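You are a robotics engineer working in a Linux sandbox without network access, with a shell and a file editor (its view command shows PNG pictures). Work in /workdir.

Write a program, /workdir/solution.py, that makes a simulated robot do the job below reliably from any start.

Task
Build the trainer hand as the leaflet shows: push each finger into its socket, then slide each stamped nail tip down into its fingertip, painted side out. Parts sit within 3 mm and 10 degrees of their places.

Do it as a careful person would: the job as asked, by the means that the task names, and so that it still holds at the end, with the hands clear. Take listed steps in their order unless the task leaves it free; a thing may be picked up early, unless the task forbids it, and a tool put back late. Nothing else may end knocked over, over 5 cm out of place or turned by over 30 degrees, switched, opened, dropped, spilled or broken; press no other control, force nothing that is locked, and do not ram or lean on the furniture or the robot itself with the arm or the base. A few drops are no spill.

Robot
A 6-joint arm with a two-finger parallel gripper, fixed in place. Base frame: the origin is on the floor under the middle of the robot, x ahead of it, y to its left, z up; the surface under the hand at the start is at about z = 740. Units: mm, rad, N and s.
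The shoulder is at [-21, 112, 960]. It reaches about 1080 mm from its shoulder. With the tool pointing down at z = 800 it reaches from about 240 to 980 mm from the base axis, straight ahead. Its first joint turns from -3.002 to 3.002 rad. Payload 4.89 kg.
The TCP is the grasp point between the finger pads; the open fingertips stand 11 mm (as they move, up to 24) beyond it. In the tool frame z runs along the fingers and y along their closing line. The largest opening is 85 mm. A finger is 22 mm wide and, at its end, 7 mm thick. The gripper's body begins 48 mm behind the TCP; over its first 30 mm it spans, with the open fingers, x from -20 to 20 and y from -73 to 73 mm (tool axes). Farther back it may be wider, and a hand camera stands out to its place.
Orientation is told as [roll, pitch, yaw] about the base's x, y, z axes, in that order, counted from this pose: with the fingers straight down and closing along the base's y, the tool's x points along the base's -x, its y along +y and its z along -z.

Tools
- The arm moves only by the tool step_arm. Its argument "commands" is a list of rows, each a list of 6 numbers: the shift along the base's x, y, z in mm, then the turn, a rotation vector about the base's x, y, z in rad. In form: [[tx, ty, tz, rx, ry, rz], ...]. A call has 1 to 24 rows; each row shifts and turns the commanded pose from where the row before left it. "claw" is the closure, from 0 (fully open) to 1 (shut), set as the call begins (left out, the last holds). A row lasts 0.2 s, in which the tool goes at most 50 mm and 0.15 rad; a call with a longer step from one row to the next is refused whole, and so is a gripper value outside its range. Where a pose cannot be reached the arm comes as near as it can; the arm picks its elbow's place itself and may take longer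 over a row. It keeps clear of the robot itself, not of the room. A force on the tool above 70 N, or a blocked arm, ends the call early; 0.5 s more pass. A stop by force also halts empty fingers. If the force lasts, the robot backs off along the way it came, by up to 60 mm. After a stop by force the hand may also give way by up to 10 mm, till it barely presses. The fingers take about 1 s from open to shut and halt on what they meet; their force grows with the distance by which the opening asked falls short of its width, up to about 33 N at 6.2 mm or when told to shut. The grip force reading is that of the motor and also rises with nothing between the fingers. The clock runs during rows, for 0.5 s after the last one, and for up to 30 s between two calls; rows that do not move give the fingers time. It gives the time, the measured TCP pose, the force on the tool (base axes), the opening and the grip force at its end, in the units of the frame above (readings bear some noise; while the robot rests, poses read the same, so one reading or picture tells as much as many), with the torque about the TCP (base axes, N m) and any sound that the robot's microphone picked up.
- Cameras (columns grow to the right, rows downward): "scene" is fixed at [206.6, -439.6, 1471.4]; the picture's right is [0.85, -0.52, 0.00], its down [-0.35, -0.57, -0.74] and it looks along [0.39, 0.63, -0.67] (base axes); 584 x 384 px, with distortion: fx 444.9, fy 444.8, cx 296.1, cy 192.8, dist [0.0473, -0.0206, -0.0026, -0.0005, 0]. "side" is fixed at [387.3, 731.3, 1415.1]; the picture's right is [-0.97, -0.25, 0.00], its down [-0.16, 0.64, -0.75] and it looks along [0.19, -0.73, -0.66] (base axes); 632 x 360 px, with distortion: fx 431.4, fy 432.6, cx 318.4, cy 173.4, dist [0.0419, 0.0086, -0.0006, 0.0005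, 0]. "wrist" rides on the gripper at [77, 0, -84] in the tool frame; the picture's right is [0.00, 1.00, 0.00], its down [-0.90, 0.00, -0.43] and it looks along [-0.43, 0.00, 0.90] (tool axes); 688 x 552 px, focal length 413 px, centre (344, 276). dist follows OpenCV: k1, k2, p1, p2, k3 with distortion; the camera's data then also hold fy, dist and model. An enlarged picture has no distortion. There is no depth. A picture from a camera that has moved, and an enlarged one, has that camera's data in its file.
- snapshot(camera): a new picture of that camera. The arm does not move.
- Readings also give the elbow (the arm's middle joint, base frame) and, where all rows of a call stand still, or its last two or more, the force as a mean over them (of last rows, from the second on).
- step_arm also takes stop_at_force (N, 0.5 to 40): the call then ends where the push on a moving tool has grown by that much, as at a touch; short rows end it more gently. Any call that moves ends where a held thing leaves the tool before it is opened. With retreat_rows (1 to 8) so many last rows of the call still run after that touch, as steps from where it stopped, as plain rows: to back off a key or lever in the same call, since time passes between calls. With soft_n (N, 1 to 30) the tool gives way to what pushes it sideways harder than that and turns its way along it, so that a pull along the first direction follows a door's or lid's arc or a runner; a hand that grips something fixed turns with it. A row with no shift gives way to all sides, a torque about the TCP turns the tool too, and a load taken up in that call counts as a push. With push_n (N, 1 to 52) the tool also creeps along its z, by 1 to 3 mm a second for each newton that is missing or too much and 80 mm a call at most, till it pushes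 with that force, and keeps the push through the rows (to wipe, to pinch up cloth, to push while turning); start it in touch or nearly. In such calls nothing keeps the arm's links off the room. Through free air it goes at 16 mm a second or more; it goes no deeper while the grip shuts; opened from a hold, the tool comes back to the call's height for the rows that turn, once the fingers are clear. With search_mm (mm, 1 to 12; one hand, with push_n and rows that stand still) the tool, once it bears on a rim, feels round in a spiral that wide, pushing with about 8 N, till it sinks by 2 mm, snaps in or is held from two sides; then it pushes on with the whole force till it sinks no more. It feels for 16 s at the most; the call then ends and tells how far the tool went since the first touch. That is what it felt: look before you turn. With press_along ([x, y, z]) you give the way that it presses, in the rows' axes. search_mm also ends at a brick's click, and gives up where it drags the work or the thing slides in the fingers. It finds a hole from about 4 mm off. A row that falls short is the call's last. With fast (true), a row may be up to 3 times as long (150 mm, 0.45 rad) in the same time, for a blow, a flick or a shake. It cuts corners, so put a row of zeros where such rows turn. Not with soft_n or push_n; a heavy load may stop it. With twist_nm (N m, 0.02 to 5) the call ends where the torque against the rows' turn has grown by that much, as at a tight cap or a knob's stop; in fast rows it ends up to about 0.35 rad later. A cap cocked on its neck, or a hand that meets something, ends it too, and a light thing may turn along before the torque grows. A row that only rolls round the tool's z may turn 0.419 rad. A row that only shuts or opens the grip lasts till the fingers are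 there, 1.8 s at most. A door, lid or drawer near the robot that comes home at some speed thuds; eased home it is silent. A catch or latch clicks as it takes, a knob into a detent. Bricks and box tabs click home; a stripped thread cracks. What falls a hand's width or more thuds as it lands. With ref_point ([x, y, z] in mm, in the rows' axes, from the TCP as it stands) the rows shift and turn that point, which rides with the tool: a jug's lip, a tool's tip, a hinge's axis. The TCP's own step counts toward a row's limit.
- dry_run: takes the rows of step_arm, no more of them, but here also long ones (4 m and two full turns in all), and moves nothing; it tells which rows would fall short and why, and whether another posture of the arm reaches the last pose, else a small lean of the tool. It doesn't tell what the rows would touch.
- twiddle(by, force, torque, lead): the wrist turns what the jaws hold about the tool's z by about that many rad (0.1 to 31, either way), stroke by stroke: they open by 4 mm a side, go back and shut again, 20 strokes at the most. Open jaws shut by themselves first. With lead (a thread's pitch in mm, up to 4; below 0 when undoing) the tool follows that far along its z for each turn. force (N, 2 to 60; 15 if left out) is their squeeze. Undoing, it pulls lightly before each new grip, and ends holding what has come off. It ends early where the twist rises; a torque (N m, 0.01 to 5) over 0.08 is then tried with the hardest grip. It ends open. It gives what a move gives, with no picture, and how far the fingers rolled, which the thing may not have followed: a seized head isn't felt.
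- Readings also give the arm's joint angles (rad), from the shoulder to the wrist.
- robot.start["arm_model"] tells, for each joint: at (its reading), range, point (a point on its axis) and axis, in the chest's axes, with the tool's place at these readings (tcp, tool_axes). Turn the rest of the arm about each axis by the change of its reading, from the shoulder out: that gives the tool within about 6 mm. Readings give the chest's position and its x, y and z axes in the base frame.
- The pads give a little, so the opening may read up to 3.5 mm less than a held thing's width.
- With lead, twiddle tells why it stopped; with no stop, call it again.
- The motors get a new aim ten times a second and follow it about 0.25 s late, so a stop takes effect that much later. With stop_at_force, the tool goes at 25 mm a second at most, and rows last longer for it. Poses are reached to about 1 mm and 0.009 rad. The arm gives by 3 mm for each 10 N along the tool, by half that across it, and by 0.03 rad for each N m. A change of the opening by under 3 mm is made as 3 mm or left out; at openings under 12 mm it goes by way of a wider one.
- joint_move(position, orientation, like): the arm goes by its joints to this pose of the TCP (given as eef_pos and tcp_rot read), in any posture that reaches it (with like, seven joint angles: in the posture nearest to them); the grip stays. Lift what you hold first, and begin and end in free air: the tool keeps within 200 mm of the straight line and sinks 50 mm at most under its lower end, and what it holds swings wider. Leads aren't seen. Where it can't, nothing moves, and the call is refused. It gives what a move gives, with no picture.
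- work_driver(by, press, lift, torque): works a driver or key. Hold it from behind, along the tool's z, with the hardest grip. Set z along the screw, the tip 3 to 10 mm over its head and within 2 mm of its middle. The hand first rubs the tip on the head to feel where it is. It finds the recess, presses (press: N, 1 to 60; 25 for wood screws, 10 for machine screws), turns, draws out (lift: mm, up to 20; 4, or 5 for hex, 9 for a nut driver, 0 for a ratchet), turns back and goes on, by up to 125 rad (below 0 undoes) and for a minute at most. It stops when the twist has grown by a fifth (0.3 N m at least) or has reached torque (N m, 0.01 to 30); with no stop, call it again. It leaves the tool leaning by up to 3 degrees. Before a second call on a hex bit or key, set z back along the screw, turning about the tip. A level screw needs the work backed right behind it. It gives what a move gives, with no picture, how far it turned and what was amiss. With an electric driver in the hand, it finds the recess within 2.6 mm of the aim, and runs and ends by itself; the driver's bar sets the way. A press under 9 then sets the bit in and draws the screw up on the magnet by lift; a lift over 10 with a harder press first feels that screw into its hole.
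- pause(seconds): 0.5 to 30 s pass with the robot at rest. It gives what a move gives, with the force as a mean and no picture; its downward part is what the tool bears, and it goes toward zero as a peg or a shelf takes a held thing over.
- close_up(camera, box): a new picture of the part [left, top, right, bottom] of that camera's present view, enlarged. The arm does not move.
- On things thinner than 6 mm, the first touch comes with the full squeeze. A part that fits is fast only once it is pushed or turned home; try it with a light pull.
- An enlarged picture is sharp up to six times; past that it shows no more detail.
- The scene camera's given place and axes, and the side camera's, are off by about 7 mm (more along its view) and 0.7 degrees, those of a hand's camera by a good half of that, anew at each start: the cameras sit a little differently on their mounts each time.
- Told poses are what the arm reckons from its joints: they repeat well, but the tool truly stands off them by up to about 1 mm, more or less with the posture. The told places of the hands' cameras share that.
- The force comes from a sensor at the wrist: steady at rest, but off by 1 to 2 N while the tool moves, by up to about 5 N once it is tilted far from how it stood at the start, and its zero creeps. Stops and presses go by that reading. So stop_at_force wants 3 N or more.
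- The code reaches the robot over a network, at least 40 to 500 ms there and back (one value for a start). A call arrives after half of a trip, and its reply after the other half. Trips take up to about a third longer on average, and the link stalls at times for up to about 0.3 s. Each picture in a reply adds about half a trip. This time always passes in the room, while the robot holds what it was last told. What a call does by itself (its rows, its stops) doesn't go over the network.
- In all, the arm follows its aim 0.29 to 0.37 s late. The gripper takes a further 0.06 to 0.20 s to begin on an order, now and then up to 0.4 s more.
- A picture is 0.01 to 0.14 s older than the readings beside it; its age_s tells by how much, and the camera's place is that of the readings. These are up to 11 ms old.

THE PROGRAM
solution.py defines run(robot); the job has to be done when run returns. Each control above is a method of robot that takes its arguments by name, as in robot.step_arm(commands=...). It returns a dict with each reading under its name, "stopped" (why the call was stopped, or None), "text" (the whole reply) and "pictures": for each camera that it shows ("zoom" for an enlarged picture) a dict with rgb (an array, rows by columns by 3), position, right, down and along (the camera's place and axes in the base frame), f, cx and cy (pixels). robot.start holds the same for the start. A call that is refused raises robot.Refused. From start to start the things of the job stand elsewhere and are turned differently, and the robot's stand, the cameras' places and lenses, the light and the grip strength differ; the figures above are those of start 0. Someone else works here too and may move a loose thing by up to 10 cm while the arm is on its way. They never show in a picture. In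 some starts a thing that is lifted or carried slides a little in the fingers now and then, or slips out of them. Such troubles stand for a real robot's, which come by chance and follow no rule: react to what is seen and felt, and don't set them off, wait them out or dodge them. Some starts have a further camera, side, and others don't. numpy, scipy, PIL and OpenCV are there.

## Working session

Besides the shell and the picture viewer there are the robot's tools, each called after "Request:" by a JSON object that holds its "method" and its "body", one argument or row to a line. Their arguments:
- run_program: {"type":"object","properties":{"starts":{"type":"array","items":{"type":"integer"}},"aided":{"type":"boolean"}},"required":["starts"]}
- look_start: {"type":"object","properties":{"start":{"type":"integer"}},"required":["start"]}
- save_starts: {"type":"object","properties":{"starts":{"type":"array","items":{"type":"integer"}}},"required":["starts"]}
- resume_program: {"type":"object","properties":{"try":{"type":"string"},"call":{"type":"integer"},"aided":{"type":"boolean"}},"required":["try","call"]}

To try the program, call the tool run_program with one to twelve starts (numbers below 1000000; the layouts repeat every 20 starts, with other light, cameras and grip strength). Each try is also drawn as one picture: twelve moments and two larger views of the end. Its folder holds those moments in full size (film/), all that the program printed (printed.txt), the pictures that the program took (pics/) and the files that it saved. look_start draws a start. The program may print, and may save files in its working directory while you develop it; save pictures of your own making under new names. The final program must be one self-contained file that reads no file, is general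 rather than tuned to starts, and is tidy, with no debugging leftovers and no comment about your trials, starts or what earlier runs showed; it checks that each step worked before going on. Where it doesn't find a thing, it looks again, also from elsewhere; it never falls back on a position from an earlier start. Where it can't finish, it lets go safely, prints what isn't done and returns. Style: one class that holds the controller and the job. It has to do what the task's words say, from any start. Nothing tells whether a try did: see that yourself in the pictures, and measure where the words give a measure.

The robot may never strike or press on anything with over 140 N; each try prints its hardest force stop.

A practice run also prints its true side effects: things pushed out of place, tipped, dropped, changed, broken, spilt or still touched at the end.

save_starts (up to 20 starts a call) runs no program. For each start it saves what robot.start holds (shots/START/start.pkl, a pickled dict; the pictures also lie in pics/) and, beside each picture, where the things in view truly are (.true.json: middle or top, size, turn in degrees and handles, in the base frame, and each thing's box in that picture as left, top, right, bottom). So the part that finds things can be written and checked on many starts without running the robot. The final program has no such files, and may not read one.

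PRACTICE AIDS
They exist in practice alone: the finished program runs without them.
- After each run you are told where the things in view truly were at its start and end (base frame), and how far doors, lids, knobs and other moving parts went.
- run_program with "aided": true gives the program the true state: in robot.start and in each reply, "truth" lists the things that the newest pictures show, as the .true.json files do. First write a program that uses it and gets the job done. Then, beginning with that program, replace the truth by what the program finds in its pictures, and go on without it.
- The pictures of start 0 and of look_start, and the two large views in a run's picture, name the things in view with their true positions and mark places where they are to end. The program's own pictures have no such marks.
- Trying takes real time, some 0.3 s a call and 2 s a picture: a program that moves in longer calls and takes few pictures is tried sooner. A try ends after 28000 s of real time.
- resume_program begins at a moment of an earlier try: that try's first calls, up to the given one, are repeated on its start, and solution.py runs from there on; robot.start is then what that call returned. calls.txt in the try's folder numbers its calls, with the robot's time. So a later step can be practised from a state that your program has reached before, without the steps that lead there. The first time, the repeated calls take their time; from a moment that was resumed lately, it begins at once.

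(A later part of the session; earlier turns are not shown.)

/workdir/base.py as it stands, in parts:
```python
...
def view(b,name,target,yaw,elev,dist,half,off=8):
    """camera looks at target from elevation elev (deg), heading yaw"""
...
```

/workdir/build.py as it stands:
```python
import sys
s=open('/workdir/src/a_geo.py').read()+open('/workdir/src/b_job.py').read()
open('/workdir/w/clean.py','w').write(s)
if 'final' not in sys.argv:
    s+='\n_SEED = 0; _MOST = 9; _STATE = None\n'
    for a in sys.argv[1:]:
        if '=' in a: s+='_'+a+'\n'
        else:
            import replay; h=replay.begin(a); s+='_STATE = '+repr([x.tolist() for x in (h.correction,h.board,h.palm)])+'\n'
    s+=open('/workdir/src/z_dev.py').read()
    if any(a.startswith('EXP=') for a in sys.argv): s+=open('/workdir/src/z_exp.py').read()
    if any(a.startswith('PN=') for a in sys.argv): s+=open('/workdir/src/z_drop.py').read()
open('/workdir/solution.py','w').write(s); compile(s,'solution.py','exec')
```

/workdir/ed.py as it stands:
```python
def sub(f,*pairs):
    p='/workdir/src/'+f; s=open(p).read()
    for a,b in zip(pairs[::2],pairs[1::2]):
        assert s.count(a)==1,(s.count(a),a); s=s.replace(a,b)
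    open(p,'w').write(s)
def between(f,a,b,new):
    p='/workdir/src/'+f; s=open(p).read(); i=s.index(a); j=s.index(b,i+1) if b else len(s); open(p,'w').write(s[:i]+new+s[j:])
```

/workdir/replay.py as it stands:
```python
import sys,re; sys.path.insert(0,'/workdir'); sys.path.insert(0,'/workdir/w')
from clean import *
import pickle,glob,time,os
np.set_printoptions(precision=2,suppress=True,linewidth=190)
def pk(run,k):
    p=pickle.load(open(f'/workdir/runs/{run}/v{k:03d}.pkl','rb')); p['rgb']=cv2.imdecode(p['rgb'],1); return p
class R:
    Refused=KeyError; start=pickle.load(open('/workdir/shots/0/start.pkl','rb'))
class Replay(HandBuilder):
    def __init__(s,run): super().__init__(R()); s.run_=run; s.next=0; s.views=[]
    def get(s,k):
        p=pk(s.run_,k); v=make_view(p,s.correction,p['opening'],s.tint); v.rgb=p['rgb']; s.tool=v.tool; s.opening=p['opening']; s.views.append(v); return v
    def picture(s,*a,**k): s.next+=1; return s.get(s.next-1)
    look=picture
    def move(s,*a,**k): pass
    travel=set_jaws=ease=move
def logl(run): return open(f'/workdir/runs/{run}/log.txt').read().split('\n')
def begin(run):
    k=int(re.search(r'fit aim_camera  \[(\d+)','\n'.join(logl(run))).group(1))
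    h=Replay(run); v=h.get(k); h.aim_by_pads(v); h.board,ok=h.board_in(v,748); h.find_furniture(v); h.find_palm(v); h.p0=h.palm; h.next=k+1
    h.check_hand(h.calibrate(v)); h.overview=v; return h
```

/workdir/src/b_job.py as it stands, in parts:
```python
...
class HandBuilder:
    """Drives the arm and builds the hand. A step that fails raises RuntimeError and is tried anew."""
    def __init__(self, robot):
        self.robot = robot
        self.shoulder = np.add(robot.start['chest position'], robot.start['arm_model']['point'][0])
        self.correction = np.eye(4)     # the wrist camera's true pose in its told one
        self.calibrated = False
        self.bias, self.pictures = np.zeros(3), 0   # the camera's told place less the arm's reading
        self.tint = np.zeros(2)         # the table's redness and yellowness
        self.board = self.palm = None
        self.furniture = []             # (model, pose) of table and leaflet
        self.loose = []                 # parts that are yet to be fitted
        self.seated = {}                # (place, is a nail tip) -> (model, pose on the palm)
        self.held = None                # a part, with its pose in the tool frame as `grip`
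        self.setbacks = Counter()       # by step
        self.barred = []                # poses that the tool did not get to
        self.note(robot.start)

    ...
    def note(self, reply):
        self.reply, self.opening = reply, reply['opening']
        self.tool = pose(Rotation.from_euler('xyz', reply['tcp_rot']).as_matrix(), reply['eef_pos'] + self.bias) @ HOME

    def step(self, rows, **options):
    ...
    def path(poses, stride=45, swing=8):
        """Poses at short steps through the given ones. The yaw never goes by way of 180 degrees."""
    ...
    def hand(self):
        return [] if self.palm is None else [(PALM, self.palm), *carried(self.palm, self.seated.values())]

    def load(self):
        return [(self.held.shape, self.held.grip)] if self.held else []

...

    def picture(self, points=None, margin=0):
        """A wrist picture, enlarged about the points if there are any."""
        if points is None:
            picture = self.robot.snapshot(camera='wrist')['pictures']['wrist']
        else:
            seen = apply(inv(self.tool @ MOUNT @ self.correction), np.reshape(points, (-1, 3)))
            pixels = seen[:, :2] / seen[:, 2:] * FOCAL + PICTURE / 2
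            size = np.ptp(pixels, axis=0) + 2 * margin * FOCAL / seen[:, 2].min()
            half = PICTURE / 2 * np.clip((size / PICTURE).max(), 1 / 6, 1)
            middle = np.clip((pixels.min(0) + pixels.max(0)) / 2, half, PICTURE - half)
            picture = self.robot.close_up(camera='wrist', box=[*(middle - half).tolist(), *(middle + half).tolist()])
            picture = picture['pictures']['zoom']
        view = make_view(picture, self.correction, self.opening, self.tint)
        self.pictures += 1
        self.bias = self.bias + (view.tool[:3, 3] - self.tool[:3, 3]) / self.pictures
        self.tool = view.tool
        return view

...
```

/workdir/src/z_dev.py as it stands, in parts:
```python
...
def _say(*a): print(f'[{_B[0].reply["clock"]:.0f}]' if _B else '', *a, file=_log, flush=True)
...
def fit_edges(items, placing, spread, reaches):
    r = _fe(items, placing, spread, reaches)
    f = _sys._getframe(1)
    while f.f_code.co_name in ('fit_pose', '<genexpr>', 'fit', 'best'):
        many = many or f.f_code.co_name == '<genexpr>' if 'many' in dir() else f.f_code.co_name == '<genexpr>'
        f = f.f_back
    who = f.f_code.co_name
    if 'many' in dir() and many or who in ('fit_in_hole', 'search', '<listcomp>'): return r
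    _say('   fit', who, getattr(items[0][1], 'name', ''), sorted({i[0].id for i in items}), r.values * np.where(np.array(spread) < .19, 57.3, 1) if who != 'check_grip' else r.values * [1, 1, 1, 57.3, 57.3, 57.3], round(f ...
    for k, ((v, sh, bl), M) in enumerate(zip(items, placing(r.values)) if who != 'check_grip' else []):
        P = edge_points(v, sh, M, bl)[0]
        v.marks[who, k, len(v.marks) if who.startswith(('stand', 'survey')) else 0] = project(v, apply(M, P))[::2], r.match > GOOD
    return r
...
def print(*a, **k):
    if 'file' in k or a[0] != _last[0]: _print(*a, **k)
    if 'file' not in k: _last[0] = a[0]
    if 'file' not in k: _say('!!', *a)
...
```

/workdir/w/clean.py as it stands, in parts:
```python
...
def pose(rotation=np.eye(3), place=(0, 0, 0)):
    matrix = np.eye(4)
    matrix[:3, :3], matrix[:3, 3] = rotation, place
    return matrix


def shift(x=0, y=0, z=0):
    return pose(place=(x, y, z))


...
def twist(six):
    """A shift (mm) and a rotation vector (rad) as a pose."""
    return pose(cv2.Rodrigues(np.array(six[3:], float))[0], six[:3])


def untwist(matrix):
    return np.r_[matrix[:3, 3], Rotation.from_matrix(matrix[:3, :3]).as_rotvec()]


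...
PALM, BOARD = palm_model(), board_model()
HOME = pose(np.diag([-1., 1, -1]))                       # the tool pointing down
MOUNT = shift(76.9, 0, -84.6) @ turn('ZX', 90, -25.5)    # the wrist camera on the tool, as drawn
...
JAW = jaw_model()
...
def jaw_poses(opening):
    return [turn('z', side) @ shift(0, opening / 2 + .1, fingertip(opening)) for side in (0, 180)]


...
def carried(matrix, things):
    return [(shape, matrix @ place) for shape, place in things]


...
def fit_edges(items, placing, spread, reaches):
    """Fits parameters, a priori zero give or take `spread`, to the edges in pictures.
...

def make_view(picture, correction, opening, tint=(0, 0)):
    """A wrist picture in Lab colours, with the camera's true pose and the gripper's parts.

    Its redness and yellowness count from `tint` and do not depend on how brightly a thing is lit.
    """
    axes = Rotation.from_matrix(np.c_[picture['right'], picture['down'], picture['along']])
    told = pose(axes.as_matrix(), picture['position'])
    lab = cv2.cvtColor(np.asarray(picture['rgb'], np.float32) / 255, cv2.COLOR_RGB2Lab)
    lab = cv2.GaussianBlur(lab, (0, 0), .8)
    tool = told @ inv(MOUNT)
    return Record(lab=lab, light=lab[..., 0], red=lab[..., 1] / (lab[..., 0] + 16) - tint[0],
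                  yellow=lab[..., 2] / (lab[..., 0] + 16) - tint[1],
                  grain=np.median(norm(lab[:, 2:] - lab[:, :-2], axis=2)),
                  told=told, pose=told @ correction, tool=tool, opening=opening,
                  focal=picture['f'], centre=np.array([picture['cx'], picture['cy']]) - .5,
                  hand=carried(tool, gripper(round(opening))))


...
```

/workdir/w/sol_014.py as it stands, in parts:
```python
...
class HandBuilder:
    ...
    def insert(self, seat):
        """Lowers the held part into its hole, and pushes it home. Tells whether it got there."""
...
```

View /workdir/w/m.png

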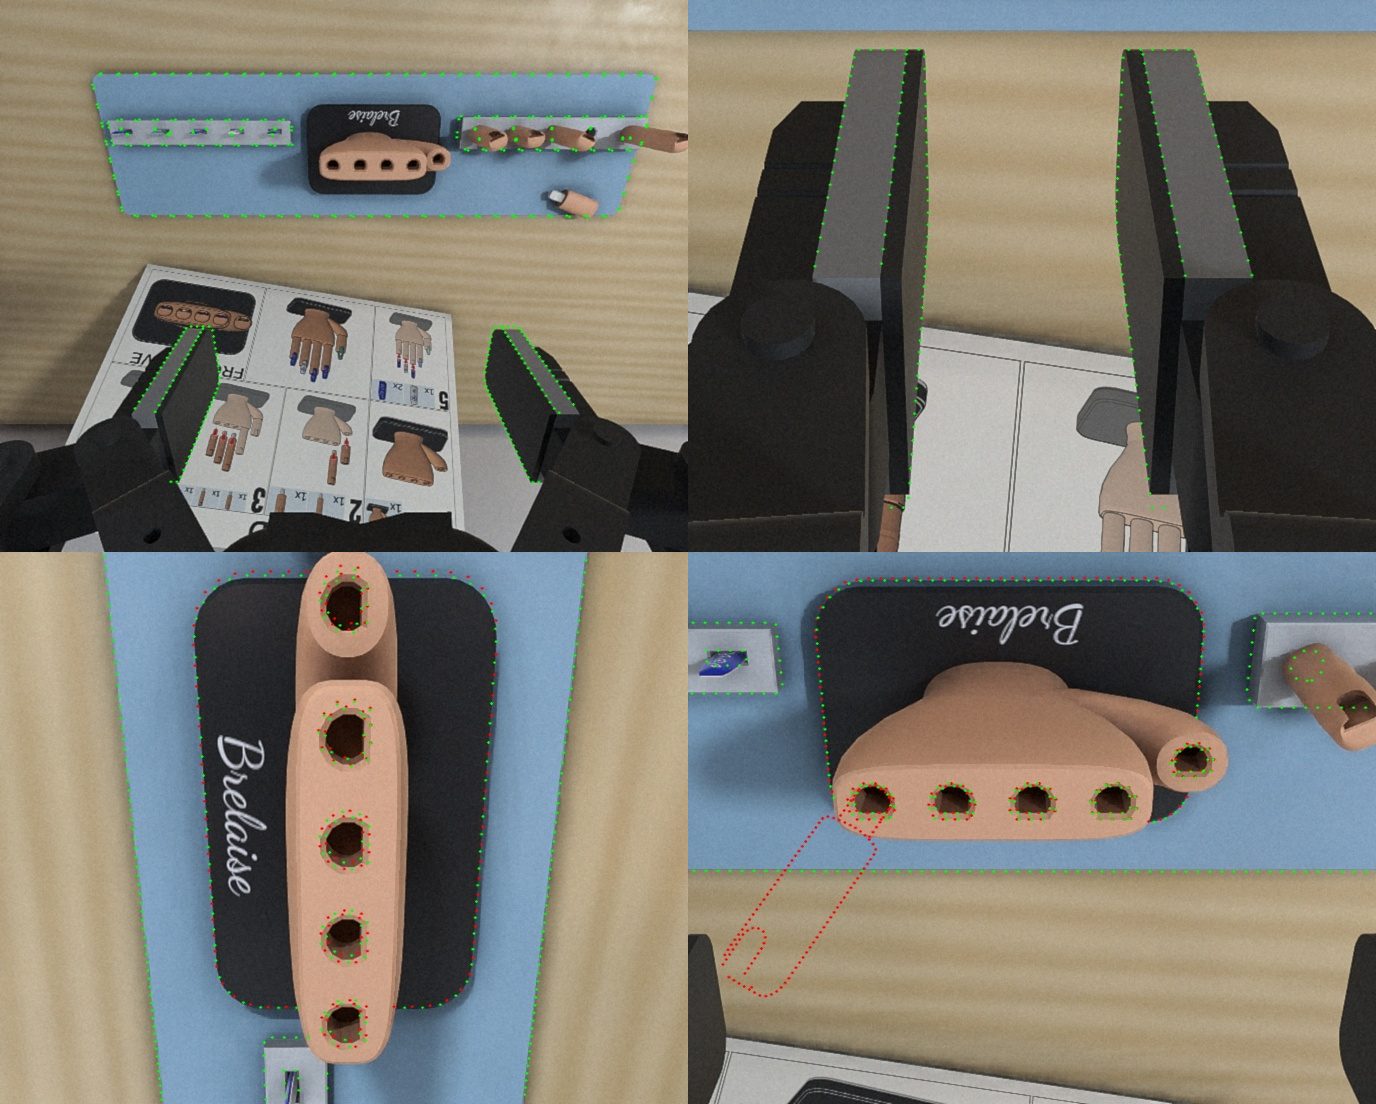

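```bash
cd /workdir && cat > w/t54.py <<'E'
import sys; sys.path.insert(0,'/workdir')
from replay import *
def go(run):
    h=begin(run); vs=h.views; k=len(vs)
    ov,pv,pads=vs[0],vs[1:4],vs[4]
    print(run,'f',ov.focal,ov.centre,'open',ov.opening,pads.opening,'corr',untwist(h.correction)*[1,1,1,57.3,57.3,57.3],'board',h.board[:3,3],'palm',h.palm[:3,3])
    jaws=[(v,j) for v in (ov,pads) for j in jaw_poses(v.opening)]
    def run1(usepads,useboard,fs,z0=0):
        items=([(v,JAW,[]) for v,_ in jaws] if usepads else [])+[(v,PALM,carried(inv(v.pose),v.hand)) for v in pv]
        if useboard: items+=[(v,BOARD,carried(inv(v.pose),v.hand+h.hand())) for v in [ov]+pv]
        def placing(x):
            c=h.correction@twist(x[:6]); S=np.diag([1+x[13],1+x[13],1,1])
            palm=shift(z=z0)@h.palm@twist([*x[6:9],0,0,x[9]]); board=shift(z=z0)@h.board@twist([x[10],x[11],x[8],0,0,x[12]])
            r=([S@inv(MOUNT@c)@j for _,j in jaws] if usepads else [])+[S@inv(v.told@c)@palm for v in pv]
            if useboard: r+=[S@inv(v.told@c)@board for v in [ov]+pv]
            return r
        f=fit_edges(items,placing,[2]*3+[.01]*3+[2,2,3,.01,2,2,.005,fs],(6,3,1.5,1,.5,.5))
        print('  pads',usepads,'board',useboard,fs,z0,f.values*([1]*3+[57.3]*3+[1,1,1,57.3,1,1,57.3,100]),round(f.match,3),round(f.support))
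    run1(1,1,1e-5); run1(1,1,.01); run1(0,1,1e-5); run1(0,1,.01); run1(1,1,1e-5,4); run1(1,1,.01,4)
for r in sys.argv[1:]: go(r)
E
python w/t54.py 060_start90 060_start99 060_start98
```

```text
060_start90 f 413.0 [343.5 275.5] open 85.1 19.3 corr [-2.71  4.65 -9.68  0.28  0.03 -0.05] board [594.29  80.09 744.19] palm [594.3   75.47 744.71]
  pads 1 board 1 1e-05 0 [ 0.02 -0.34  0.06 -0.15 -0.01  0.02  0.08  0.01  0.23 -0.    0.02  0.07  0.03 -0.  ] 0.644 1472
  pads 1 board 1 0.01 0 [-0.05 -0.54  1.13 -0.24  0.02 -0.01  0.05  0.11  1.49  0.02  0.03  0.25  0.06 -0.83] 0.67 1398
  pads 0 board 1 1e-05 0 [-0.08 -2.44 -1.05 -0.43 -0.02  0.12 -0.02 -0.2   0.44 -0.12  0.01  0.03 -0.07  0.  ] 0.712 1871
  pads 0 board 1 0.01 0 [-0.09 -2.48 -1.15 -0.42 -0.02  0.12 -0.02 -0.2   0.21 -0.12  0.01  0.05 -0.07  0.11] 0.714 1881
  pads 1 board 1 1e-05 4 [ 0.02 -0.34  0.05 -0.15 -0.01  0.02  0.08  0.01 -3.77  0.    0.02  0.06  0.03 -0.  ] 0.645 1478
  pads 1 board 1 0.01 4 [-0.06 -0.54  1.15 -0.24  0.02 -0.01  0.05  0.12 -2.48  0.02  0.03  0.25  0.06 -0.85] 0.671 1398
060_start99 f 413.0 [343.5 275.5] open 85.1 19.2 corr [ 2.06 -1.77 -1.42 -0.15 -0.11  0.39] board [596.03 -20.16 748.17] palm [595.97 -24.87 748.41]
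  pads 1 board 1 1e-05 0 [ 0.02 -0.08  0.01 -0.04 -0.02 -0.01  0.03 -0.04  0.23  0.02  0.05 -0.09 -0.01  0.  ] 0.728 1940
  pads 1 board 1 0.01 0 [ 0.02 -0.07 -0.02 -0.03 -0.01 -0.02  0.03 -0.04  0.19  0.02  0.05 -0.08 -0.01  0.02] 0.728 1940
  pads 0 board 1 1e-05 0 [ 0.17 -0.24  0.14 -0.05 -0.03 -0.07  0.03 -0.01  0.05  0.05  0.06 -0.16  0.04  0.  ] 0.713 1807
  pads 0 board 1 0.01 0 [ 0.15 -0.29 -0.12 -0.04 -0.02 -0.08  0.03 -0.01 -0.24  0.06  0.06 -0.09  0.05  0.19] 0.714 1815
  pads 1 board 1 1e-05 4 [ 0.02 -0.08  0.01 -0.04 -0.02 -0.01  0.03 -0.04 -3.77  0.02  0.05 -0.09 -0.01  0.  ] 0.728 1941
  pads 1 board 1 0.01 4 [ 0.02 -0.08 -0.01 -0.03 -0.01 -0.02  0.03 -0.04 -3.79  0.02  0.05 -0.08 -0.01  0.02] 0.728 1940
060_start98 f 413.0 [343.5 275.5] open 85.2 19.6 corr [ 0.67  0.72 -2.78 -0.28  0.13 -0.27] board [744.59  78.62 747.54] palm [744.67  73.74 747.8 ]
  pads 1 board 1 1e-05 0 [ 0.   -0.   -0.01 -0.    0.    0.   -0.    0.    0.   -0.01  0.    0.02  0.    0.  ] 0.74 2041
  pads 1 board 1 0.01 0 [ 0.    0.01 -0.12  0.01  0.    0.    0.    0.   -0.11 -0.01 -0.    0.03  0.    0.08] 0.74 2044
  pads 0 board 1 1e-05 0 [-0.12  0.06 -0.    0.01  0.03 -0.    0.    0.01  0.01  0.02 -0.    0.1   0.02  0.  ] 0.731 1913
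  pads 0 board 1 0.01 0 [-0.12  0.03 -0.05  0.01  0.03 -0.01  0.    0.01 -0.09  0.02 -0.    0.1   0.02  0.05] 0.73 1915
  pads 1 board 1 1e-05 4 [ 0.   -0.   -0.01 -0.    0.    0.   -0.    0.   -3.99 -0.01  0.    0.02  0.    0.  ] 0.74 2044
  pads 1 board 1 0.01 4 [ 0.    0.01 -0.11  0.01  0.    0.   -0.    0.   -4.09 -0.01 -0.    0.03  0.    0.07] 0.74 2046
```

```bash
cd /workdir && python - <<'E'
import cv2,numpy as np
ims=[cv2.imread(f'runs/060_start{s}/o{k:03d}.jpg') for s,k in [(90,4),(99,5),(90,15),(90,21)]]
cv2.imwrite('w/m.png',np.vstack([np.hstack(ims[:2]),np.hstack(ims[2:])]))
E
grep -h "grasped" runs/060_start90/log.txt runs/060_start99/log.txt | cut -c1-100; head -c 600 runs/060_start90/calls.txt; ls runs/060_start90/pics | head -5
```

```text
[62] grasped medium finger 17.1 17.0 [1.51 1.7  0.37]
[115] grasped thumb 22.4 23.0 [-0.83 -2.09 -0.11]
[239] grasped thumb 19.6 20 [ 1.85 -2.09  0.49]
[288] grasped long finger 17.1 17.0 [ 2.22 -1.75 -0.8 ]
[341] grasped medium finger 17.1 17.0 [ 1.36 -1.62 -0.12]
[396] grasped little finger 16.5 16 [ 2.11 -1.7   0.  ]
[439] grasped blue swirl nail tip 3.1 3.1 [ 2.29 -1.81 -0.19]
[482] grasped teal penguin nail tip 3.1 3.1 [ 2.65  1.01 -0.41]
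[528] grasped blue swirl nail tip 3.1 3.1 [ 1.89 -1.05  0.31]
[565] grasped white snowflake nail tip 3.1 3.1 [ 1.65 -1.45  0.24]
[605] grasped blue swirl nail tip 3.1 3.1 [ 1.9  -1.44  0.38]
[68] grasped medium finger 17.3 17.0 [0.73 0.47 1.02]
[123] grasped thumb 22.7 23.0 [ 0.14 -1.14 -0.01]
[162] grasped thumb 22.7 23.0 [ 0.12  0.33 -0.31]
[213] grasped thumb 19.5 20 [ 0.86 -0.12 -0.35]
[263] grasped long finger 17.3 17.0 [-0.76  0.11  0.71]
[308] grasped medium finger 17.3 17.0 [-0.12 -0.33  0.29]
[354] grasped little finger 16.3 16 [ 0.33 -0.15 -0.25]
[401] grasped blue swirl nail tip 3.2 3.1 [-0.14 -0.1  -0.05]
[448] grasped teal penguin nail tip 3.2 3.1 [ 0.09 -0.09  0.61]
[496] grasped blue swirl nail tip 3.2 3.1 [0.19 0.03 0.  ]
[536] grasped white snowflake nail tip 3.2 3.1 [-0.38  0.33  0.52]
[578] grasped blue swirl nail tip 3.2 3.1 [0.24 0.02 0.14]
1 1.5 s step_arm
2 4.3 s step_arm
3 4.5 s snapshot
4 9.6 s step_arm
5 9.8 s close_up
6 15.5 s step_arm
7 16.6 s step_arm
8 16.8 s close_up
9 20.9 s step_arm
10 21.1 s close_up
11 23.0 s step_arm
12 23.9 s step_arm
13 24.1 s close_up
14 32.5 s step_arm
15 32.7 s close_up
16 36.9 s step_arm
17 37.0 s close_up
18 39.2 s step_arm
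19 39.4 s close_up
20 45.4 s step_arm
21 45.5 s close_up
22 47.4 s step_arm
23 47.6 s close_up
24 53.5 s step_arm
25 55.5 s step_arm
26 55.6 s close_up
27 57.1 s step_arm
28 59.9 s step_arm
29 61.4 s step_arm
30 62.4 s step_arm
31 63.8 s step_arm
32 66.3 s step_arm
33 66.000_scene.json
000_scene.png
000_side.json
000_side.png
000_wrist.json
```

View /workdir/w/m.png

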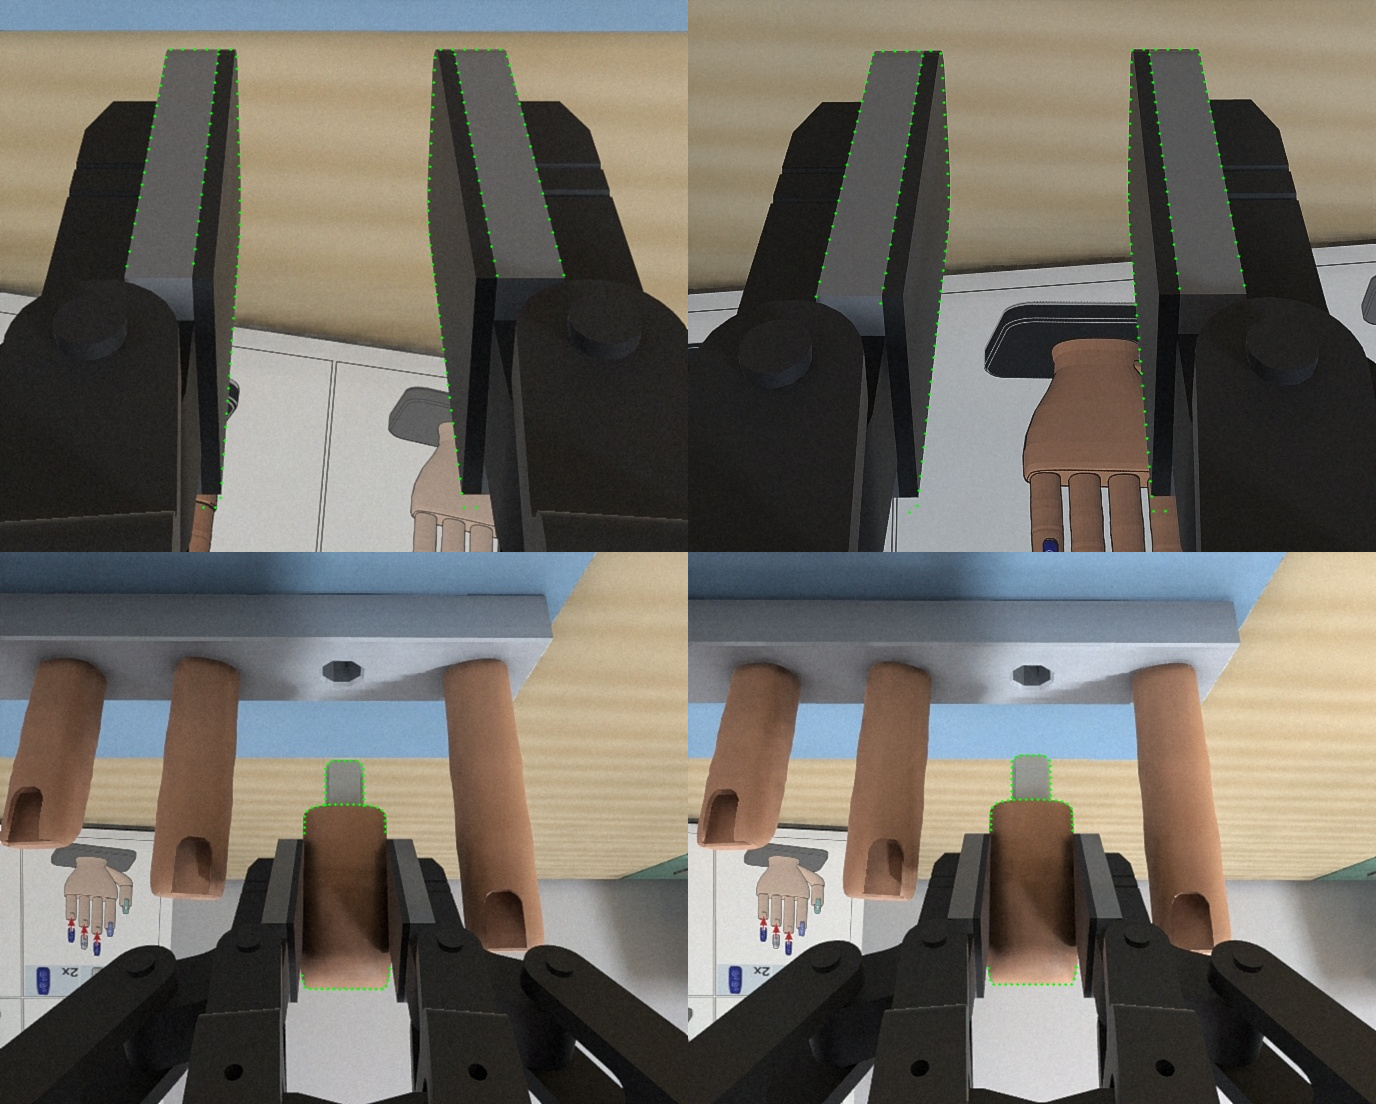

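Request:
{"method": "save_starts", "body": {
  "starts": [90,75,63,88,110,130,150,170,101,102,103,104,105,106,107,108,109,111,112,113]
}}

```text
shots/90: start.pkl, pics/000_scene.true.json, pics/000_wrist.true.json, pics/000_side.true.json
shots/75: start.pkl, pics/000_scene.true.json, pics/000_wrist.true.json, pics/000_side.true.json
shots/63: start.pkl, pics/000_scene.true.json, pics/000_wrist.true.json, pics/000_side.true.json
shots/88: start.pkl, pics/000_scene.true.json, pics/000_wrist.true.json, pics/000_side.true.json
shots/110: start.pkl, pics/000_scene.true.json, pics/000_wrist.true.json, pics/000_side.true.json
shots/130: start.pkl, pics/000_scene.true.json, pics/000_wrist.true.json, pics/000_side.true.json
shots/150: start.pkl, pics/000_scene.true.json, pics/000_wrist.true.json, pics/000_side.true.json
shots/170: start.pkl, pics/000_scene.true.json, pics/000_wrist.true.json, pics/000_side.true.json
shots/101: start.pkl, pics/000_scene.true.json, pics/000_wrist.true.json, pics/000_side.true.json
shots/102: start.pkl, pics/000_scene.true.json, pics/000_wrist.true.json, pics/000_side.true.json
shots/103: start.pkl, pics/000_scene.true.json, pics/000_wrist.true.json, pics/000_side.true.json
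shots/104: start.pkl, pics/000_scene.true.json, pics/000_wrist.true.json, pics/000_side.true.json
shots/105: start.pkl, pics/000_scene.true.json, pics/000_wrist.true.json, pics/000_side.true.json
shots/106: start.pkl, pics/000_scene.true.json, pics/000_wrist.true.json, pics/000_side.true.json
shots/107: start.pkl, pics/000_scene.true.json, pics/000_wrist.true.json, pics/000_side.true.json
shots/108: start.pkl, pics/000_scene.true.json, pics/000_wrist.true.json, pics/000_side.true.json
shots/109: start.pkl, pics/000_scene.true.json, pics/000_wrist.true.json, pics/000_side.true.json
shots/111: start.pkl, pics/000_scene.true.json, pics/000_wrist.true.json, pics/000_side.true.json
shots/112: start.pkl, pics/000_scene.true.json, pics/000_wrist.true.json, pics/000_side.true.json
shots/113: start.pkl, pics/000_scene.true.json, pics/000_wrist.true.json, pics/000_side.true.json
```

```bash
cd /workdir && cat > w/t55.py <<'E'
import sys; sys.path.insert(0,'/workdir')
from replay import *
for d in sorted(glob.glob('shots/*/start.pkl'),key=lambda s:int(s.split('/')[1])):
    s=pickle.load(open(d,'rb')); p=s['pictures']['wrist']
    tool=pose(Rotation.from_euler('xyz',s['tcp_rot']).as_matrix(),s['eef_pos'])@HOME
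    told=pose(Rotation.from_matrix(np.c_[p['right'],p['down'],p['along']]).as_matrix(),p['position'])
    m=inv(tool)@told
    print(d.split('/')[1],m[:3,3],untwist(inv(MOUNT)@m)[3:]*57.3,p['f'],p['rgb'].shape[:2],round(p['cx'],1),round(p['cy'],1), 'dist' in p)
E
python w/t55.py
```

```text
0 [ 77.7    0.47 -84.3 ] [-0.1  -0.11 -0.  ] 413.0 (552, 688) 344.0 276.0 False
1 [ 77.4   -0.87 -84.7 ] [ 0.09  0.02 -0.03] 413.0 (552, 688) 344.0 276.0 False
2 [ 76.1   1.  -84.9] [-0.02 -0.03  0.03] 413.0 (552, 688) 344.0 276.0 False
3 [ 77.27  -0.5  -84.65] [-0.02 -0.09  0.08] 413.0 (552, 688) 344.0 276.0 False
4 [ 76.3  -0.5 -84.7] [0.13 0.07 0.1 ] 413.0 (552, 688) 344.0 276.0 False
5 [ 76.1    0.95 -84.7 ] [ 0.1  -0.05 -0.05] 413.0 (552, 688) 344.0 276.0 False
6 [ 77.4  -0.3 -84.9] [-0.06 -0.06 -0.03] 413.0 (552, 688) 344.0 276.0 False
7 [ 77.2  -1.  -84.5] [0.   0.08 0.04] 413.0 (552, 688) 344.0 276.0 False
8 [ 76.   -0.3 -84.7] [-0.    0.01 -0.02] 413.0 (552, 688) 344.0 276.0 False
9 [ 76.1    0.27 -84.4 ] [ 0.05 -0.02 -0.07] 413.0 (552, 688) 344.0 276.0 False
10 [ 77.33   0.27 -84.65] [ 0.08  0.13 -0.01] 413.0 (552, 688) 344.0 276.0 False
11 [ 76.    0.4 -84.5] [-0.   -0.02  0.04] 413.0 (552, 688) 344.0 276.0 False
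12 [ 76.63  -0.4  -84.65] [0.08 0.1  0.02] 413.0 (552, 688) 344.0 276.0 False
13 [ 76.77   0.82 -84.55] [-0.03 -0.1  -0.  ] 413.0 (552, 688) 344.0 276.0 False
14 [ 77.5  -0.3 -84.8] [ 0.06 -0.06  0.01] 413.0 (552, 688) 344.0 276.0 False
15 [ 75.8    0.15 -84.5 ] [-0.01 -0.02  0.06] 413.0 (552, 688) 344.0 276.0 False
16 [ 76.2   0.  -84.6] [-0.    0.09  0.06] 413.0 (552, 688) 344.0 276.0 False
17 [ 77.4  -1.1 -84.6] [ 0.09 -0.08  0.02] 413.0 (552, 688) 344.0 276.0 False
18 [ 77.5  -0.6 -84.7] [ 0.06 -0.02  0.11] 413.0 (552, 688) 344.0 276.0 False
19 [ 76.2    0.45 -84.5 ] [ 0.   -0.03  0.13] 413.0 (552, 688) 344.0 276.0 False
63 [ 76.2   0.3 -84.7] [-0.09  0.06 -0.07] 413.0 (552, 688) 344.0 276.0 False
75 [ 75.86   0.07 -84.7 ] [ 0.06 -0.08 -0.02] 413.0 (552, 688) 344.0 276.0 False
88 [ 76.83   0.8  -84.55] [-0.04 -0.09 -0.05] 413.0 (552, 688) 344.0 276.0 False
90 [ 75.86  -0.06 -80.75] [-0.02  0.07 -0.1 ] 413.0 (552, 688) 344.0 276.0 False
101 [ 76.53  -1.   -84.95] [ 0.07  0.05 -0.05] 413.0 (552, 688) 344.0 276.0 False
102 [ 77.13   0.85 -84.75] [ 0.06 -0.08  0.02] 413.0 (552, 688) 344.0 276.0 False
103 [ 76.2  -1.  -84.3] [0.01 0.02 0.02] 413.0 (552, 688) 344.0 276.0 False
104 [ 76.2  -0.2 -84.4] [ 0.02 -0.06 -0.01] 413.0 (552, 688) 344.0 276.0 False
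105 [ 77.3    0.23 -84.5 ] [-0.01 -0.06  0.04] 413.0 (552, 688) 344.0 276.0 False
106 [ 77.5  -0.7 -84.7] [-0.02 -0.04  0.01] 413.0 (552, 688) 344.0 276.0 False
107 [ 77.5  -0.9 -84.8] [ 0.04 -0.    0.05] 413.0 (552, 688) 344.0 276.0 False
108 [ 77.33  -1.   -84.85] [ 0.12 -0.    0.09] 413.0 (552, 688) 344.0 276.0 False
109 [ 76.2   0.9 -85. ] [-0.05 -0.06  0.05] 413.0 (552, 688) 344.0 276.0 False
110 [ 77.13  -0.2  -84.65] [ 0.03  0.07 -0.05] 413.0 (552, 688) 344.0 276.0 False
111 [ 75.97   0.43 -84.45] [0.1  0.01 0.08] 413.0 (552, 688) 344.0 276.0 False
112 [ 77.5   0.5 -84.7] [-0.01  0.07 -0.04] 413.0 (552, 688) 344.0 276.0 False
113 [ 78.2   0.1 -84.8] [0.03 0.03 0.01] 413.0 (552, 688) 344.0 276.0 False
130 [ 76.1    0.28 -84.6 ] [ 0.06 -0.02  0.06] 413.0 (552, 688) 344.0 276.0 False
150 [ 77.53  -0.54 -84.86] [ 0.15 -0.07  0.08] 413.0 (552, 688) 344.0 276.0 False
170 [ 77.3  -0.2 -84.7] [-0.05 -0.    0.06] 413.0 (552, 688) 344.0 276.0 False
```

```bash
cd /workdir; cat runs/060_start90/pics/005_*.json | head -40 | tr -d '\n ' | cut -c1-600; cat > solution.py <<'E'
import numpy as np
from scipy.spatial.transform import Rotation as R
def run(robot):
    np.set_printoptions(precision=2,suppress=True,linewidth=200)
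    M=R.from_euler('ZX',[90,-25.5],degrees=True).as_matrix()
    moves=[[0]*6]+[[30,-20,-10,0,0,0]]*2+[[10,-10,0,0,0,.14]]*3+[[5,-5,0,0,0,-.14]]*5+[[0,0,0,0,0,.14]]*2+[[0,0,0,0,-.06,0]]*3+[[10,0,0,0,.06,0]]*3+[[0,0,0,.1,0,0]]
    for m in moves:
        r=robot.step_arm(commands=[m]*4+[[0]*6]*2)
        s=robot.close_up(camera='wrist',box=[200,200,400,360]); p=s['pictures']['zoom']
        C=np.c_[p['right'],p['down'],p['along']]; T=R.from_matrix(C).as_matrix()@M.T
        pos=np.array(p['position'])-T@[76.9,0,-84.6]
        E=R.from_euler('xyz',r['tcp_rot']).as_matrix()@np.diag([-1.,1,-1])
        d=pos-r['eef_pos']
        print(np.array(r['eef_pos']),np.array(r['tcp_rot']),'base',d,'tool',T.T@d,'rot',R.from_matrix(E.T@T).as_rotvec()*57.3, s.get('eef_pos'))
E
```

```text
cat: 'runs/060_start90/pics/005_*.json': No such file or directory
```

Request:
{"method": "run_program", "body": {
  "starts": [90,99]
}}

```text
start 90: the program ran to its end; ended at 37 s after 40 calls; force stops 3, the hardest at 70 N; side effects: none; picture: runs/062_start90/film.png
truly, at the start (base frame, mm): trainer long finger middle [575.0, 364.0, 798.0], turned -76.0 degrees; trainer thumb middle [655.0, 324.0, 758.0], turned 160.0 degrees; trainer medium finger middle [575.0, 280.0, 791.0], turned -112.0 degrees; trainer little finger middle [575.0, 238.0, 784.0], turned -82.0 degrees; trainer medium finger middle [575.0, 196.0, 791.0], turned -65.0 degrees; blue swirl nail tip middle [573.0, -31.0, 765.0], turned -90.0 degrees; white snowflake nail tip middle [573.0, -73.0, 765.0], turned -90.0 degrees; blue swirl nail tip middle [573.0, -115.0, 765.0], turned -90.0 degrees; teal penguin nail tip middle [573.0, -157.0, 765.0], turned -90.0 degrees; blue swirl nail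 tip middle [573.0, -199.0, 765.0], turned -90.0 degrees; trainer palm middle [595.0, 81.0, 798.0], turned -90.0 degrees
truly, at the end (base frame, mm): trainer long finger middle [575.0, 364.0, 798.0], turned -76.0 degrees; trainer thumb middle [655.0, 324.0, 758.0], turned 160.0 degrees; trainer medium finger middle [575.0, 280.0, 791.0], turned -112.0 degrees; trainer little finger middle [575.0, 238.0, 784.0], turned -82.0 degrees; trainer medium finger middle [575.0, 196.0, 791.0], turned -65.0 degrees; blue swirl nail tip middle [573.0, -115.0, 765.0], turned -90.0 degrees; teal penguin nail tip middle [573.0, -157.0, 765.0], turned -90.0 degrees; blue swirl nail tip middle [573.0, -199.0, 765.0], turned -90.0 degrees
[ 422.4 -210.5 1057.5] [-0.  0.  0.] base [ 0.95  0.1  -3.83] tool [-0.96  0.1   3.83] rot [-0.02 -0.02 -0.1 ] None
[ 542.3 -290.8 1017.6] [-0.  0.  0.] base [ 1.14  0.21 -4.05] tool [-1.14  0.22  4.05] rot [-0.02 -0.   -0.11] None
[ 662.4 -369.8  977.2] [-0.  0.  0.] base [ 1.11 -0.07 -4.18] tool [-1.11 -0.06  4.17] rot [-0.04  0.02 -0.11] None
[ 702.2 -410.2  977.2] [0.   0.   0.56] base [ 1.04  1.25 -3.99] tool [-1.56  0.5   3.98] rot [-0.01 -0.01 -0.05] None
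[ 741.5 -450.4  977.1] [0.   0.01 1.12] base [ 0.22  1.71 -3.66] tool [-1.65  0.55  3.66] rot [ 0.09 -0.01 -0.07] None
[ 766.3 -462.   987.9] [-0.06  0.09  1.39] base [-0.6   1.54 -2.24] tool [-1.57  0.99  2.06] rot [-0.11 -0.94  0.14] None
[ 785.9 -478.1  991.5] [-0.06  0.08  0.87] base [ 0.48  1.54 -4.21] tool [-1.81  0.86  4.04] rot [ 0.04  0.01 -0.09] None
[ 789.3 -477.5  993.4] [-0.06  0.08  0.82] base [ 0.46  1.   -3.9 ] tool [-1.33  0.58  3.78] rot [ 0.03 -0.01 -0.02] None
[ 791.  -478.1  993.9] [-0.07  0.08  0.78] base [ 0.66  0.98 -4.12] tool [-1.47  0.5   3.99] rot [-0.    0.03 -0.01] None
[ 793.4 -478.3  994.7] [-0.07  0.08  0.74] base [ 0.31  0.88 -4.26] tool [-1.15  0.73  4.15] rot [ 0.07 -0.01 -0.07] None
[ 795.  -478.4  995.3] [-0.07  0.08  0.71] base [ 0.51  0.78 -4.14] tool [-1.21  0.55  4.03] rot [ 0.06 -0.   -0.02] None
[ 794.3 -473.2  997.7] [-0.13  0.13  1.21] base [ 0.27  1.24 -4.09] tool [-1.77  0.68  3.84] rot [ 0.04 -0.03 -0.04] None
[ 793.6 -468.6 1020.2] [-0.1   0.17  1.78] base [-0.43  1.38 -4.25] tool [-2.12  0.51  3.92] rot [ 0.09 -0.01 -0.11] None
[ 795.5 -472.7 1007.7] [-0.11  0.21  1.79] base [ 0.52  3.52 -3.28] tool [-3.89 -1.01  2.69] rot [ 0.19 -0.53 -0.17] None
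[ 796.  -470.8 1007.7] [-0.34  0.24  1.75] base [ 0.26  1.14 -4.13] tool [-2.01  0.82  3.71] rot [ 0.08 -0.01 -0.  ] None
[ 795.8 -470.5 1008.1] [-0.59  0.27  1.68] base [ 1.17  1.33 -3.7 ] tool [-2.12  0.72  3.43] rot [-0.01 -0.05 -0.  ] None
[ 835.9 -470.7 1007.9] [-0.35  0.23  1.74] base [ 0.42  1.31 -4.33] tool [-2.2   0.75  3.9 ] rot [-0.    0.08 -0.1 ] None
[ 865.3 -472.3 1009.2] [-0.19  0.22  1.77] base [-0.73  1.77 -4.97] tool [-2.91  1.2   4.3 ] rot [-0.09 -0.07 -0.02] None
[ 873.2 -470.4 1008.1] [-0.14  0.21  1.78] base [-0.57  1.31 -4.2 ] tool [-2.23  0.81  3.74] rot [-0.01 -0.07 -0.1 ] None
[ 871.8 -470.  1007.7] [-0.14  0.19  1.78] base [-0.8   1.25 -4.36] tool [-2.18  1.09  3.91] rot [-0.04 -0.07  0.  ] None

start 99: the program ran to its end; ended at 44 s after 40 calls; force stops 2, the hardest at 88 N; side effects: none; picture: runs/062_start99/film.png
truly, at the start (base frame, mm): trainer long finger middle [575.0, 264.0, 798.0], turned -76.0 degrees; trainer thumb middle [516.0, 96.0, 758.0], turned 160.0 degrees; trainer medium finger middle [575.0, 180.0, 791.0], turned -112.0 degrees; trainer little finger middle [575.0, 138.0, 784.0], turned -82.0 degrees; trainer medium finger middle [575.0, 96.0, 791.0], turned -65.0 degrees; blue swirl nail tip middle [573.0, -131.0, 765.0], turned -90.0 degrees; white snowflake nail tip middle [573.0, -173.0, 765.0], turned -90.0 degrees; blue swirl nail tip middle [573.0, -215.0, 765.0], turned -90.0 degrees; teal penguin nail tip middle [573.0, -257.0, 765.0], turned -90.0 degrees; blue swirl nail tip middle [573.0, -299.0, 765.0], turned -90.0 degrees; trainer palm middle [595.0, -19.0, 798.0], turned -90.0 degrees; blue parts board middle [595.0, -20.0, 752.0], turned -90.0 degrees
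truly, at the end (base frame, mm): trainer long finger middle [575.0, 264.0, 798.0], turned -76.0 degrees; trainer thumb middle [516.0, 96.0, 758.0], turned 160.0 degrees; trainer medium finger middle [575.0, 180.0, 791.0], turned -112.0 degrees; trainer little finger middle [575.0, 138.0, 784.0], turned -82.0 degrees; trainer medium finger middle [575.0, 96.0, 791.0], turned -65.0 degrees; blue swirl nail tip middle [573.0, -131.0, 765.0], turned -90.0 degrees; white snowflake nail tip middle [573.0, -173.0, 765.0], turned -90.0 degrees; blue swirl nail tip middle [573.0, -215.0, 765.0], turned -90.0 degrees; teal penguin nail tip middle [573.0, -257.0, 765.0], turned -90.0 degrees; blue swirl nail tip middle [573.0, -299.0, 765.0], turned -90.0 degrees; trainer hand leaflet middle [953.0, -1.0, 873.0], turned -90.0 degrees
[ 528.5  187.6 1066.7] [ 0. -0.  0.] base [ 0.71  0.47 -0.2 ] tool [-0.71  0.47  0.2 ] rot [0.08 0.04 0.01] None
[ 648.4  106.8 1026.1] [0. 0. 0.] base [0.49 0.77 0.28] tool [-0.49  0.77 -0.29] rot [ 0.09 -0.06 -0.01] None
[768.1  27.1 986.3] [0. 0. 0.] base [0.48 0.85 0.17] tool [-0.48  0.85 -0.18] rot [ 0.1  -0.06 -0.  ] None
[808.5 -12.3 986.4] [0.   0.   0.56] base [ 0.42  0.36 -0.14] tool [-0.55  0.08  0.14] rot [0.07 0.03 0.01] None
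[848.3 -52.8 986.3] [0.   0.   1.12] base [ 0.63  0.53 -0.19] tool [-0.75 -0.33  0.19] rot [0.07 0.03 0.05] None
[888.  -92.5 986.5] [0.   0.   1.68] base [ 0.17  0.34 -0.28] tool [-0.32 -0.21  0.28] rot [0.   0.09 0.03] None
[ 908.  -112.9  987. ] [-0.    0.    1.12] base [0.58 0.75 0.12] tool [-0.93 -0.2  -0.12] rot [ 0.08  0.02 -0.06] None
[ 928.2 -132.3  986.9] [0.   0.   0.56] base [ 0.42  0.58 -0.36] tool [-0.66  0.27  0.35] rot [0.11 0.   0.03] None
[ 932.3 -137.7  985.8] [-0.   -0.    0.41] base [0.77 0.7  0.33] tool [-0.99  0.33 -0.33] rot [ 0.12 -0.06  0.05] None
[ 933.4 -139.5  985.2] [-0.01 -0.01  0.34] base [ 0.59  0.88 -0.07] tool [-0.85  0.64  0.07] rot [ 0.15 -0.03  0.07] None
[ 934.  -142.4  985. ] [-0.01 -0.02  0.27] base [0.45 0.98 0.26] tool [-0.7   0.82 -0.26] rot [ 0.17 -0.03 -0.05] None
[ 934.6 -142.   985.2] [-0.01 -0.01  0.83] base [0.5  0.58 0.09] tool [-0.77  0.03 -0.08] rot [0.07 0.04 0.06] None
[ 934.3 -141.5  985.5] [-0.01 -0.01  1.4 ] base [ 0.5   0.36 -0.07] tool [-0.45 -0.43  0.08] rot [0.04 0.08 0.05] None
[ 934.6 -141.7  985.1] [-0.24 -0.06  1.4 ] base [0.45 0.53 0.13] tool [-0.61 -0.36 -0.01] rot [-0.01  0.14 -0.03] None
[ 934.6 -142.2  985.3] [-0.48 -0.09  1.42] base [ 0.32  0.65 -0.06] tool [-0.68 -0.14  0.21] rot [0.04 0.03 0.02] None
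[ 934.6 -141.8  985.1] [-0.72 -0.13  1.45] base [0.39 0.38 0.02] tool [-0.43 -0.23  0.25] rot [-0.02  0.08 -0.02] None
[ 974.3 -142.   985. ] [-0.48 -0.09  1.41] base [0.76 0.62 0.08] tool [-0.74 -0.58  0.29] rot [0.02 0.11 0.  ] None
[1000.5 -146.6 1000.5] [-0.39 -0.07  1.41] base [-1.92  1.22 -1.98] tool [-0.74  2.7   1.11] rot [-0.62  0.21  0.06] None
[1003.6 -149.4 1012.5] [-0.41 -0.06  1.42] base [-0.84  0.93 -2.66] tool [-0.64  1.95  2.11] rot [-0.86  0.14  0.22] None
[1003.4 -147.9 1014.8] [-0.35 -0.44  1.42] base [ 0.55  0.48 -0.21] tool [-0.42 -0.3   0.56] rot [0.06 0.13 0.04] None
```

```bash
cd /workdir && cp src/b_job.py w/b_job_060.py && cp src/a_geo.py w/a_geo_060.py && python - <<'E'
from ed import *
sub('a_geo.py', '''def make_view(picture, correction, opening, tint=(0, 0)):''', '''def told_pose(picture):
    axes = Rotation.from_matrix(np.c_[picture['right'], picture['down'], picture['along']])
    return pose(axes.as_matrix(), picture['position'])


def make_view(picture, correction, opening, tint=(0, 0)):''',
'''    axes = Rotation.from_matrix(np.c_[picture['right'], picture['down'], picture['along']])
    told = pose(axes.as_matrix(), picture['position'])
    lab = cv2''', '''    told = told_pose(picture)
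    lab = cv2''')
sub('b_job.py', '''        self.bias, self.pictures = np.zeros(3), 0   # the camera's told place less the arm's reading
''', '''        self.bias = np.zeros(6)         # of the arm's readings (base axes) and the camera's told place (tool axes)
        self.certainty = np.diag([.1, .1, 4, .03, .03, .01])
''',
'''        self.tool = pose(Rotation.from_euler('xyz', reply['tcp_rot']).as_matrix(), reply['eef_pos'] + self.bias) @ HOME
''', '''        attitude = Rotation.from_euler('xyz', reply['tcp_rot']).as_matrix()
        self.tool = pose(attitude, reply['eef_pos'] + self.bias[:3]) @ HOME
''',
'''    def picture(self, points=None, margin=0):''', '''    def reconcile(self, picture):
        """Learns how the camera's told place differs from the arm's reading, and returns that place set right."""
        tool = told_pose(picture) @ inv(MOUNT)
        slopes = np.c_[np.eye(3), tool[:3, :3]]
        self.certainty += slopes.T @ slopes
        miss = tool[:3, 3] - self.reply['eef_pos'] - slopes @ self.bias
        self.bias += np.linalg.solve(self.certainty, slopes.T @ miss)
        return picture['position'] - tool[:3, :3] @ self.bias[3:]

    def picture(self, points=None, margin=0):''',
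'''        view = make_view(picture, self.correction, self.opening, self.tint)
        self.pictures += 1
        self.bias = self.bias + (view.tool[:3, 3] - self.tool[:3, 3]) / self.pictures
''', '''        view = make_view({**picture, 'position': self.reconcile(picture)}, self.correction, self.opening, self.tint)
''')
E
cat >> src/z_dev.py <<'E'
_rc = HandBuilder.reconcile
def _reconcile(s, picture):
    t = told_pose(picture) @ inv(MOUNT); m = t[:3, 3] - s.reply['eef_pos'] - np.c_[np.eye(3), t[:3, :3]] @ s.bias
    r = _rc(s, picture); _say('   bias', s.bias, 'miss', m); return r
HandBuilder.reconcile = _reconcile
E
python - <<'E'
s=open('/workdir/src/z_dev.py').read()
s=s.replace("'fit_in_hole', 'search', '<listcomp>')","'fit_in_hole', 'search', '<listcomp>', 'fits_askew')")
open('/workdir/src/z_dev.py','w').write(s)
E
python build.py && awk 'length>120{print FILENAME": "FNR}' w/clean.py
```

```text
(no output)
```

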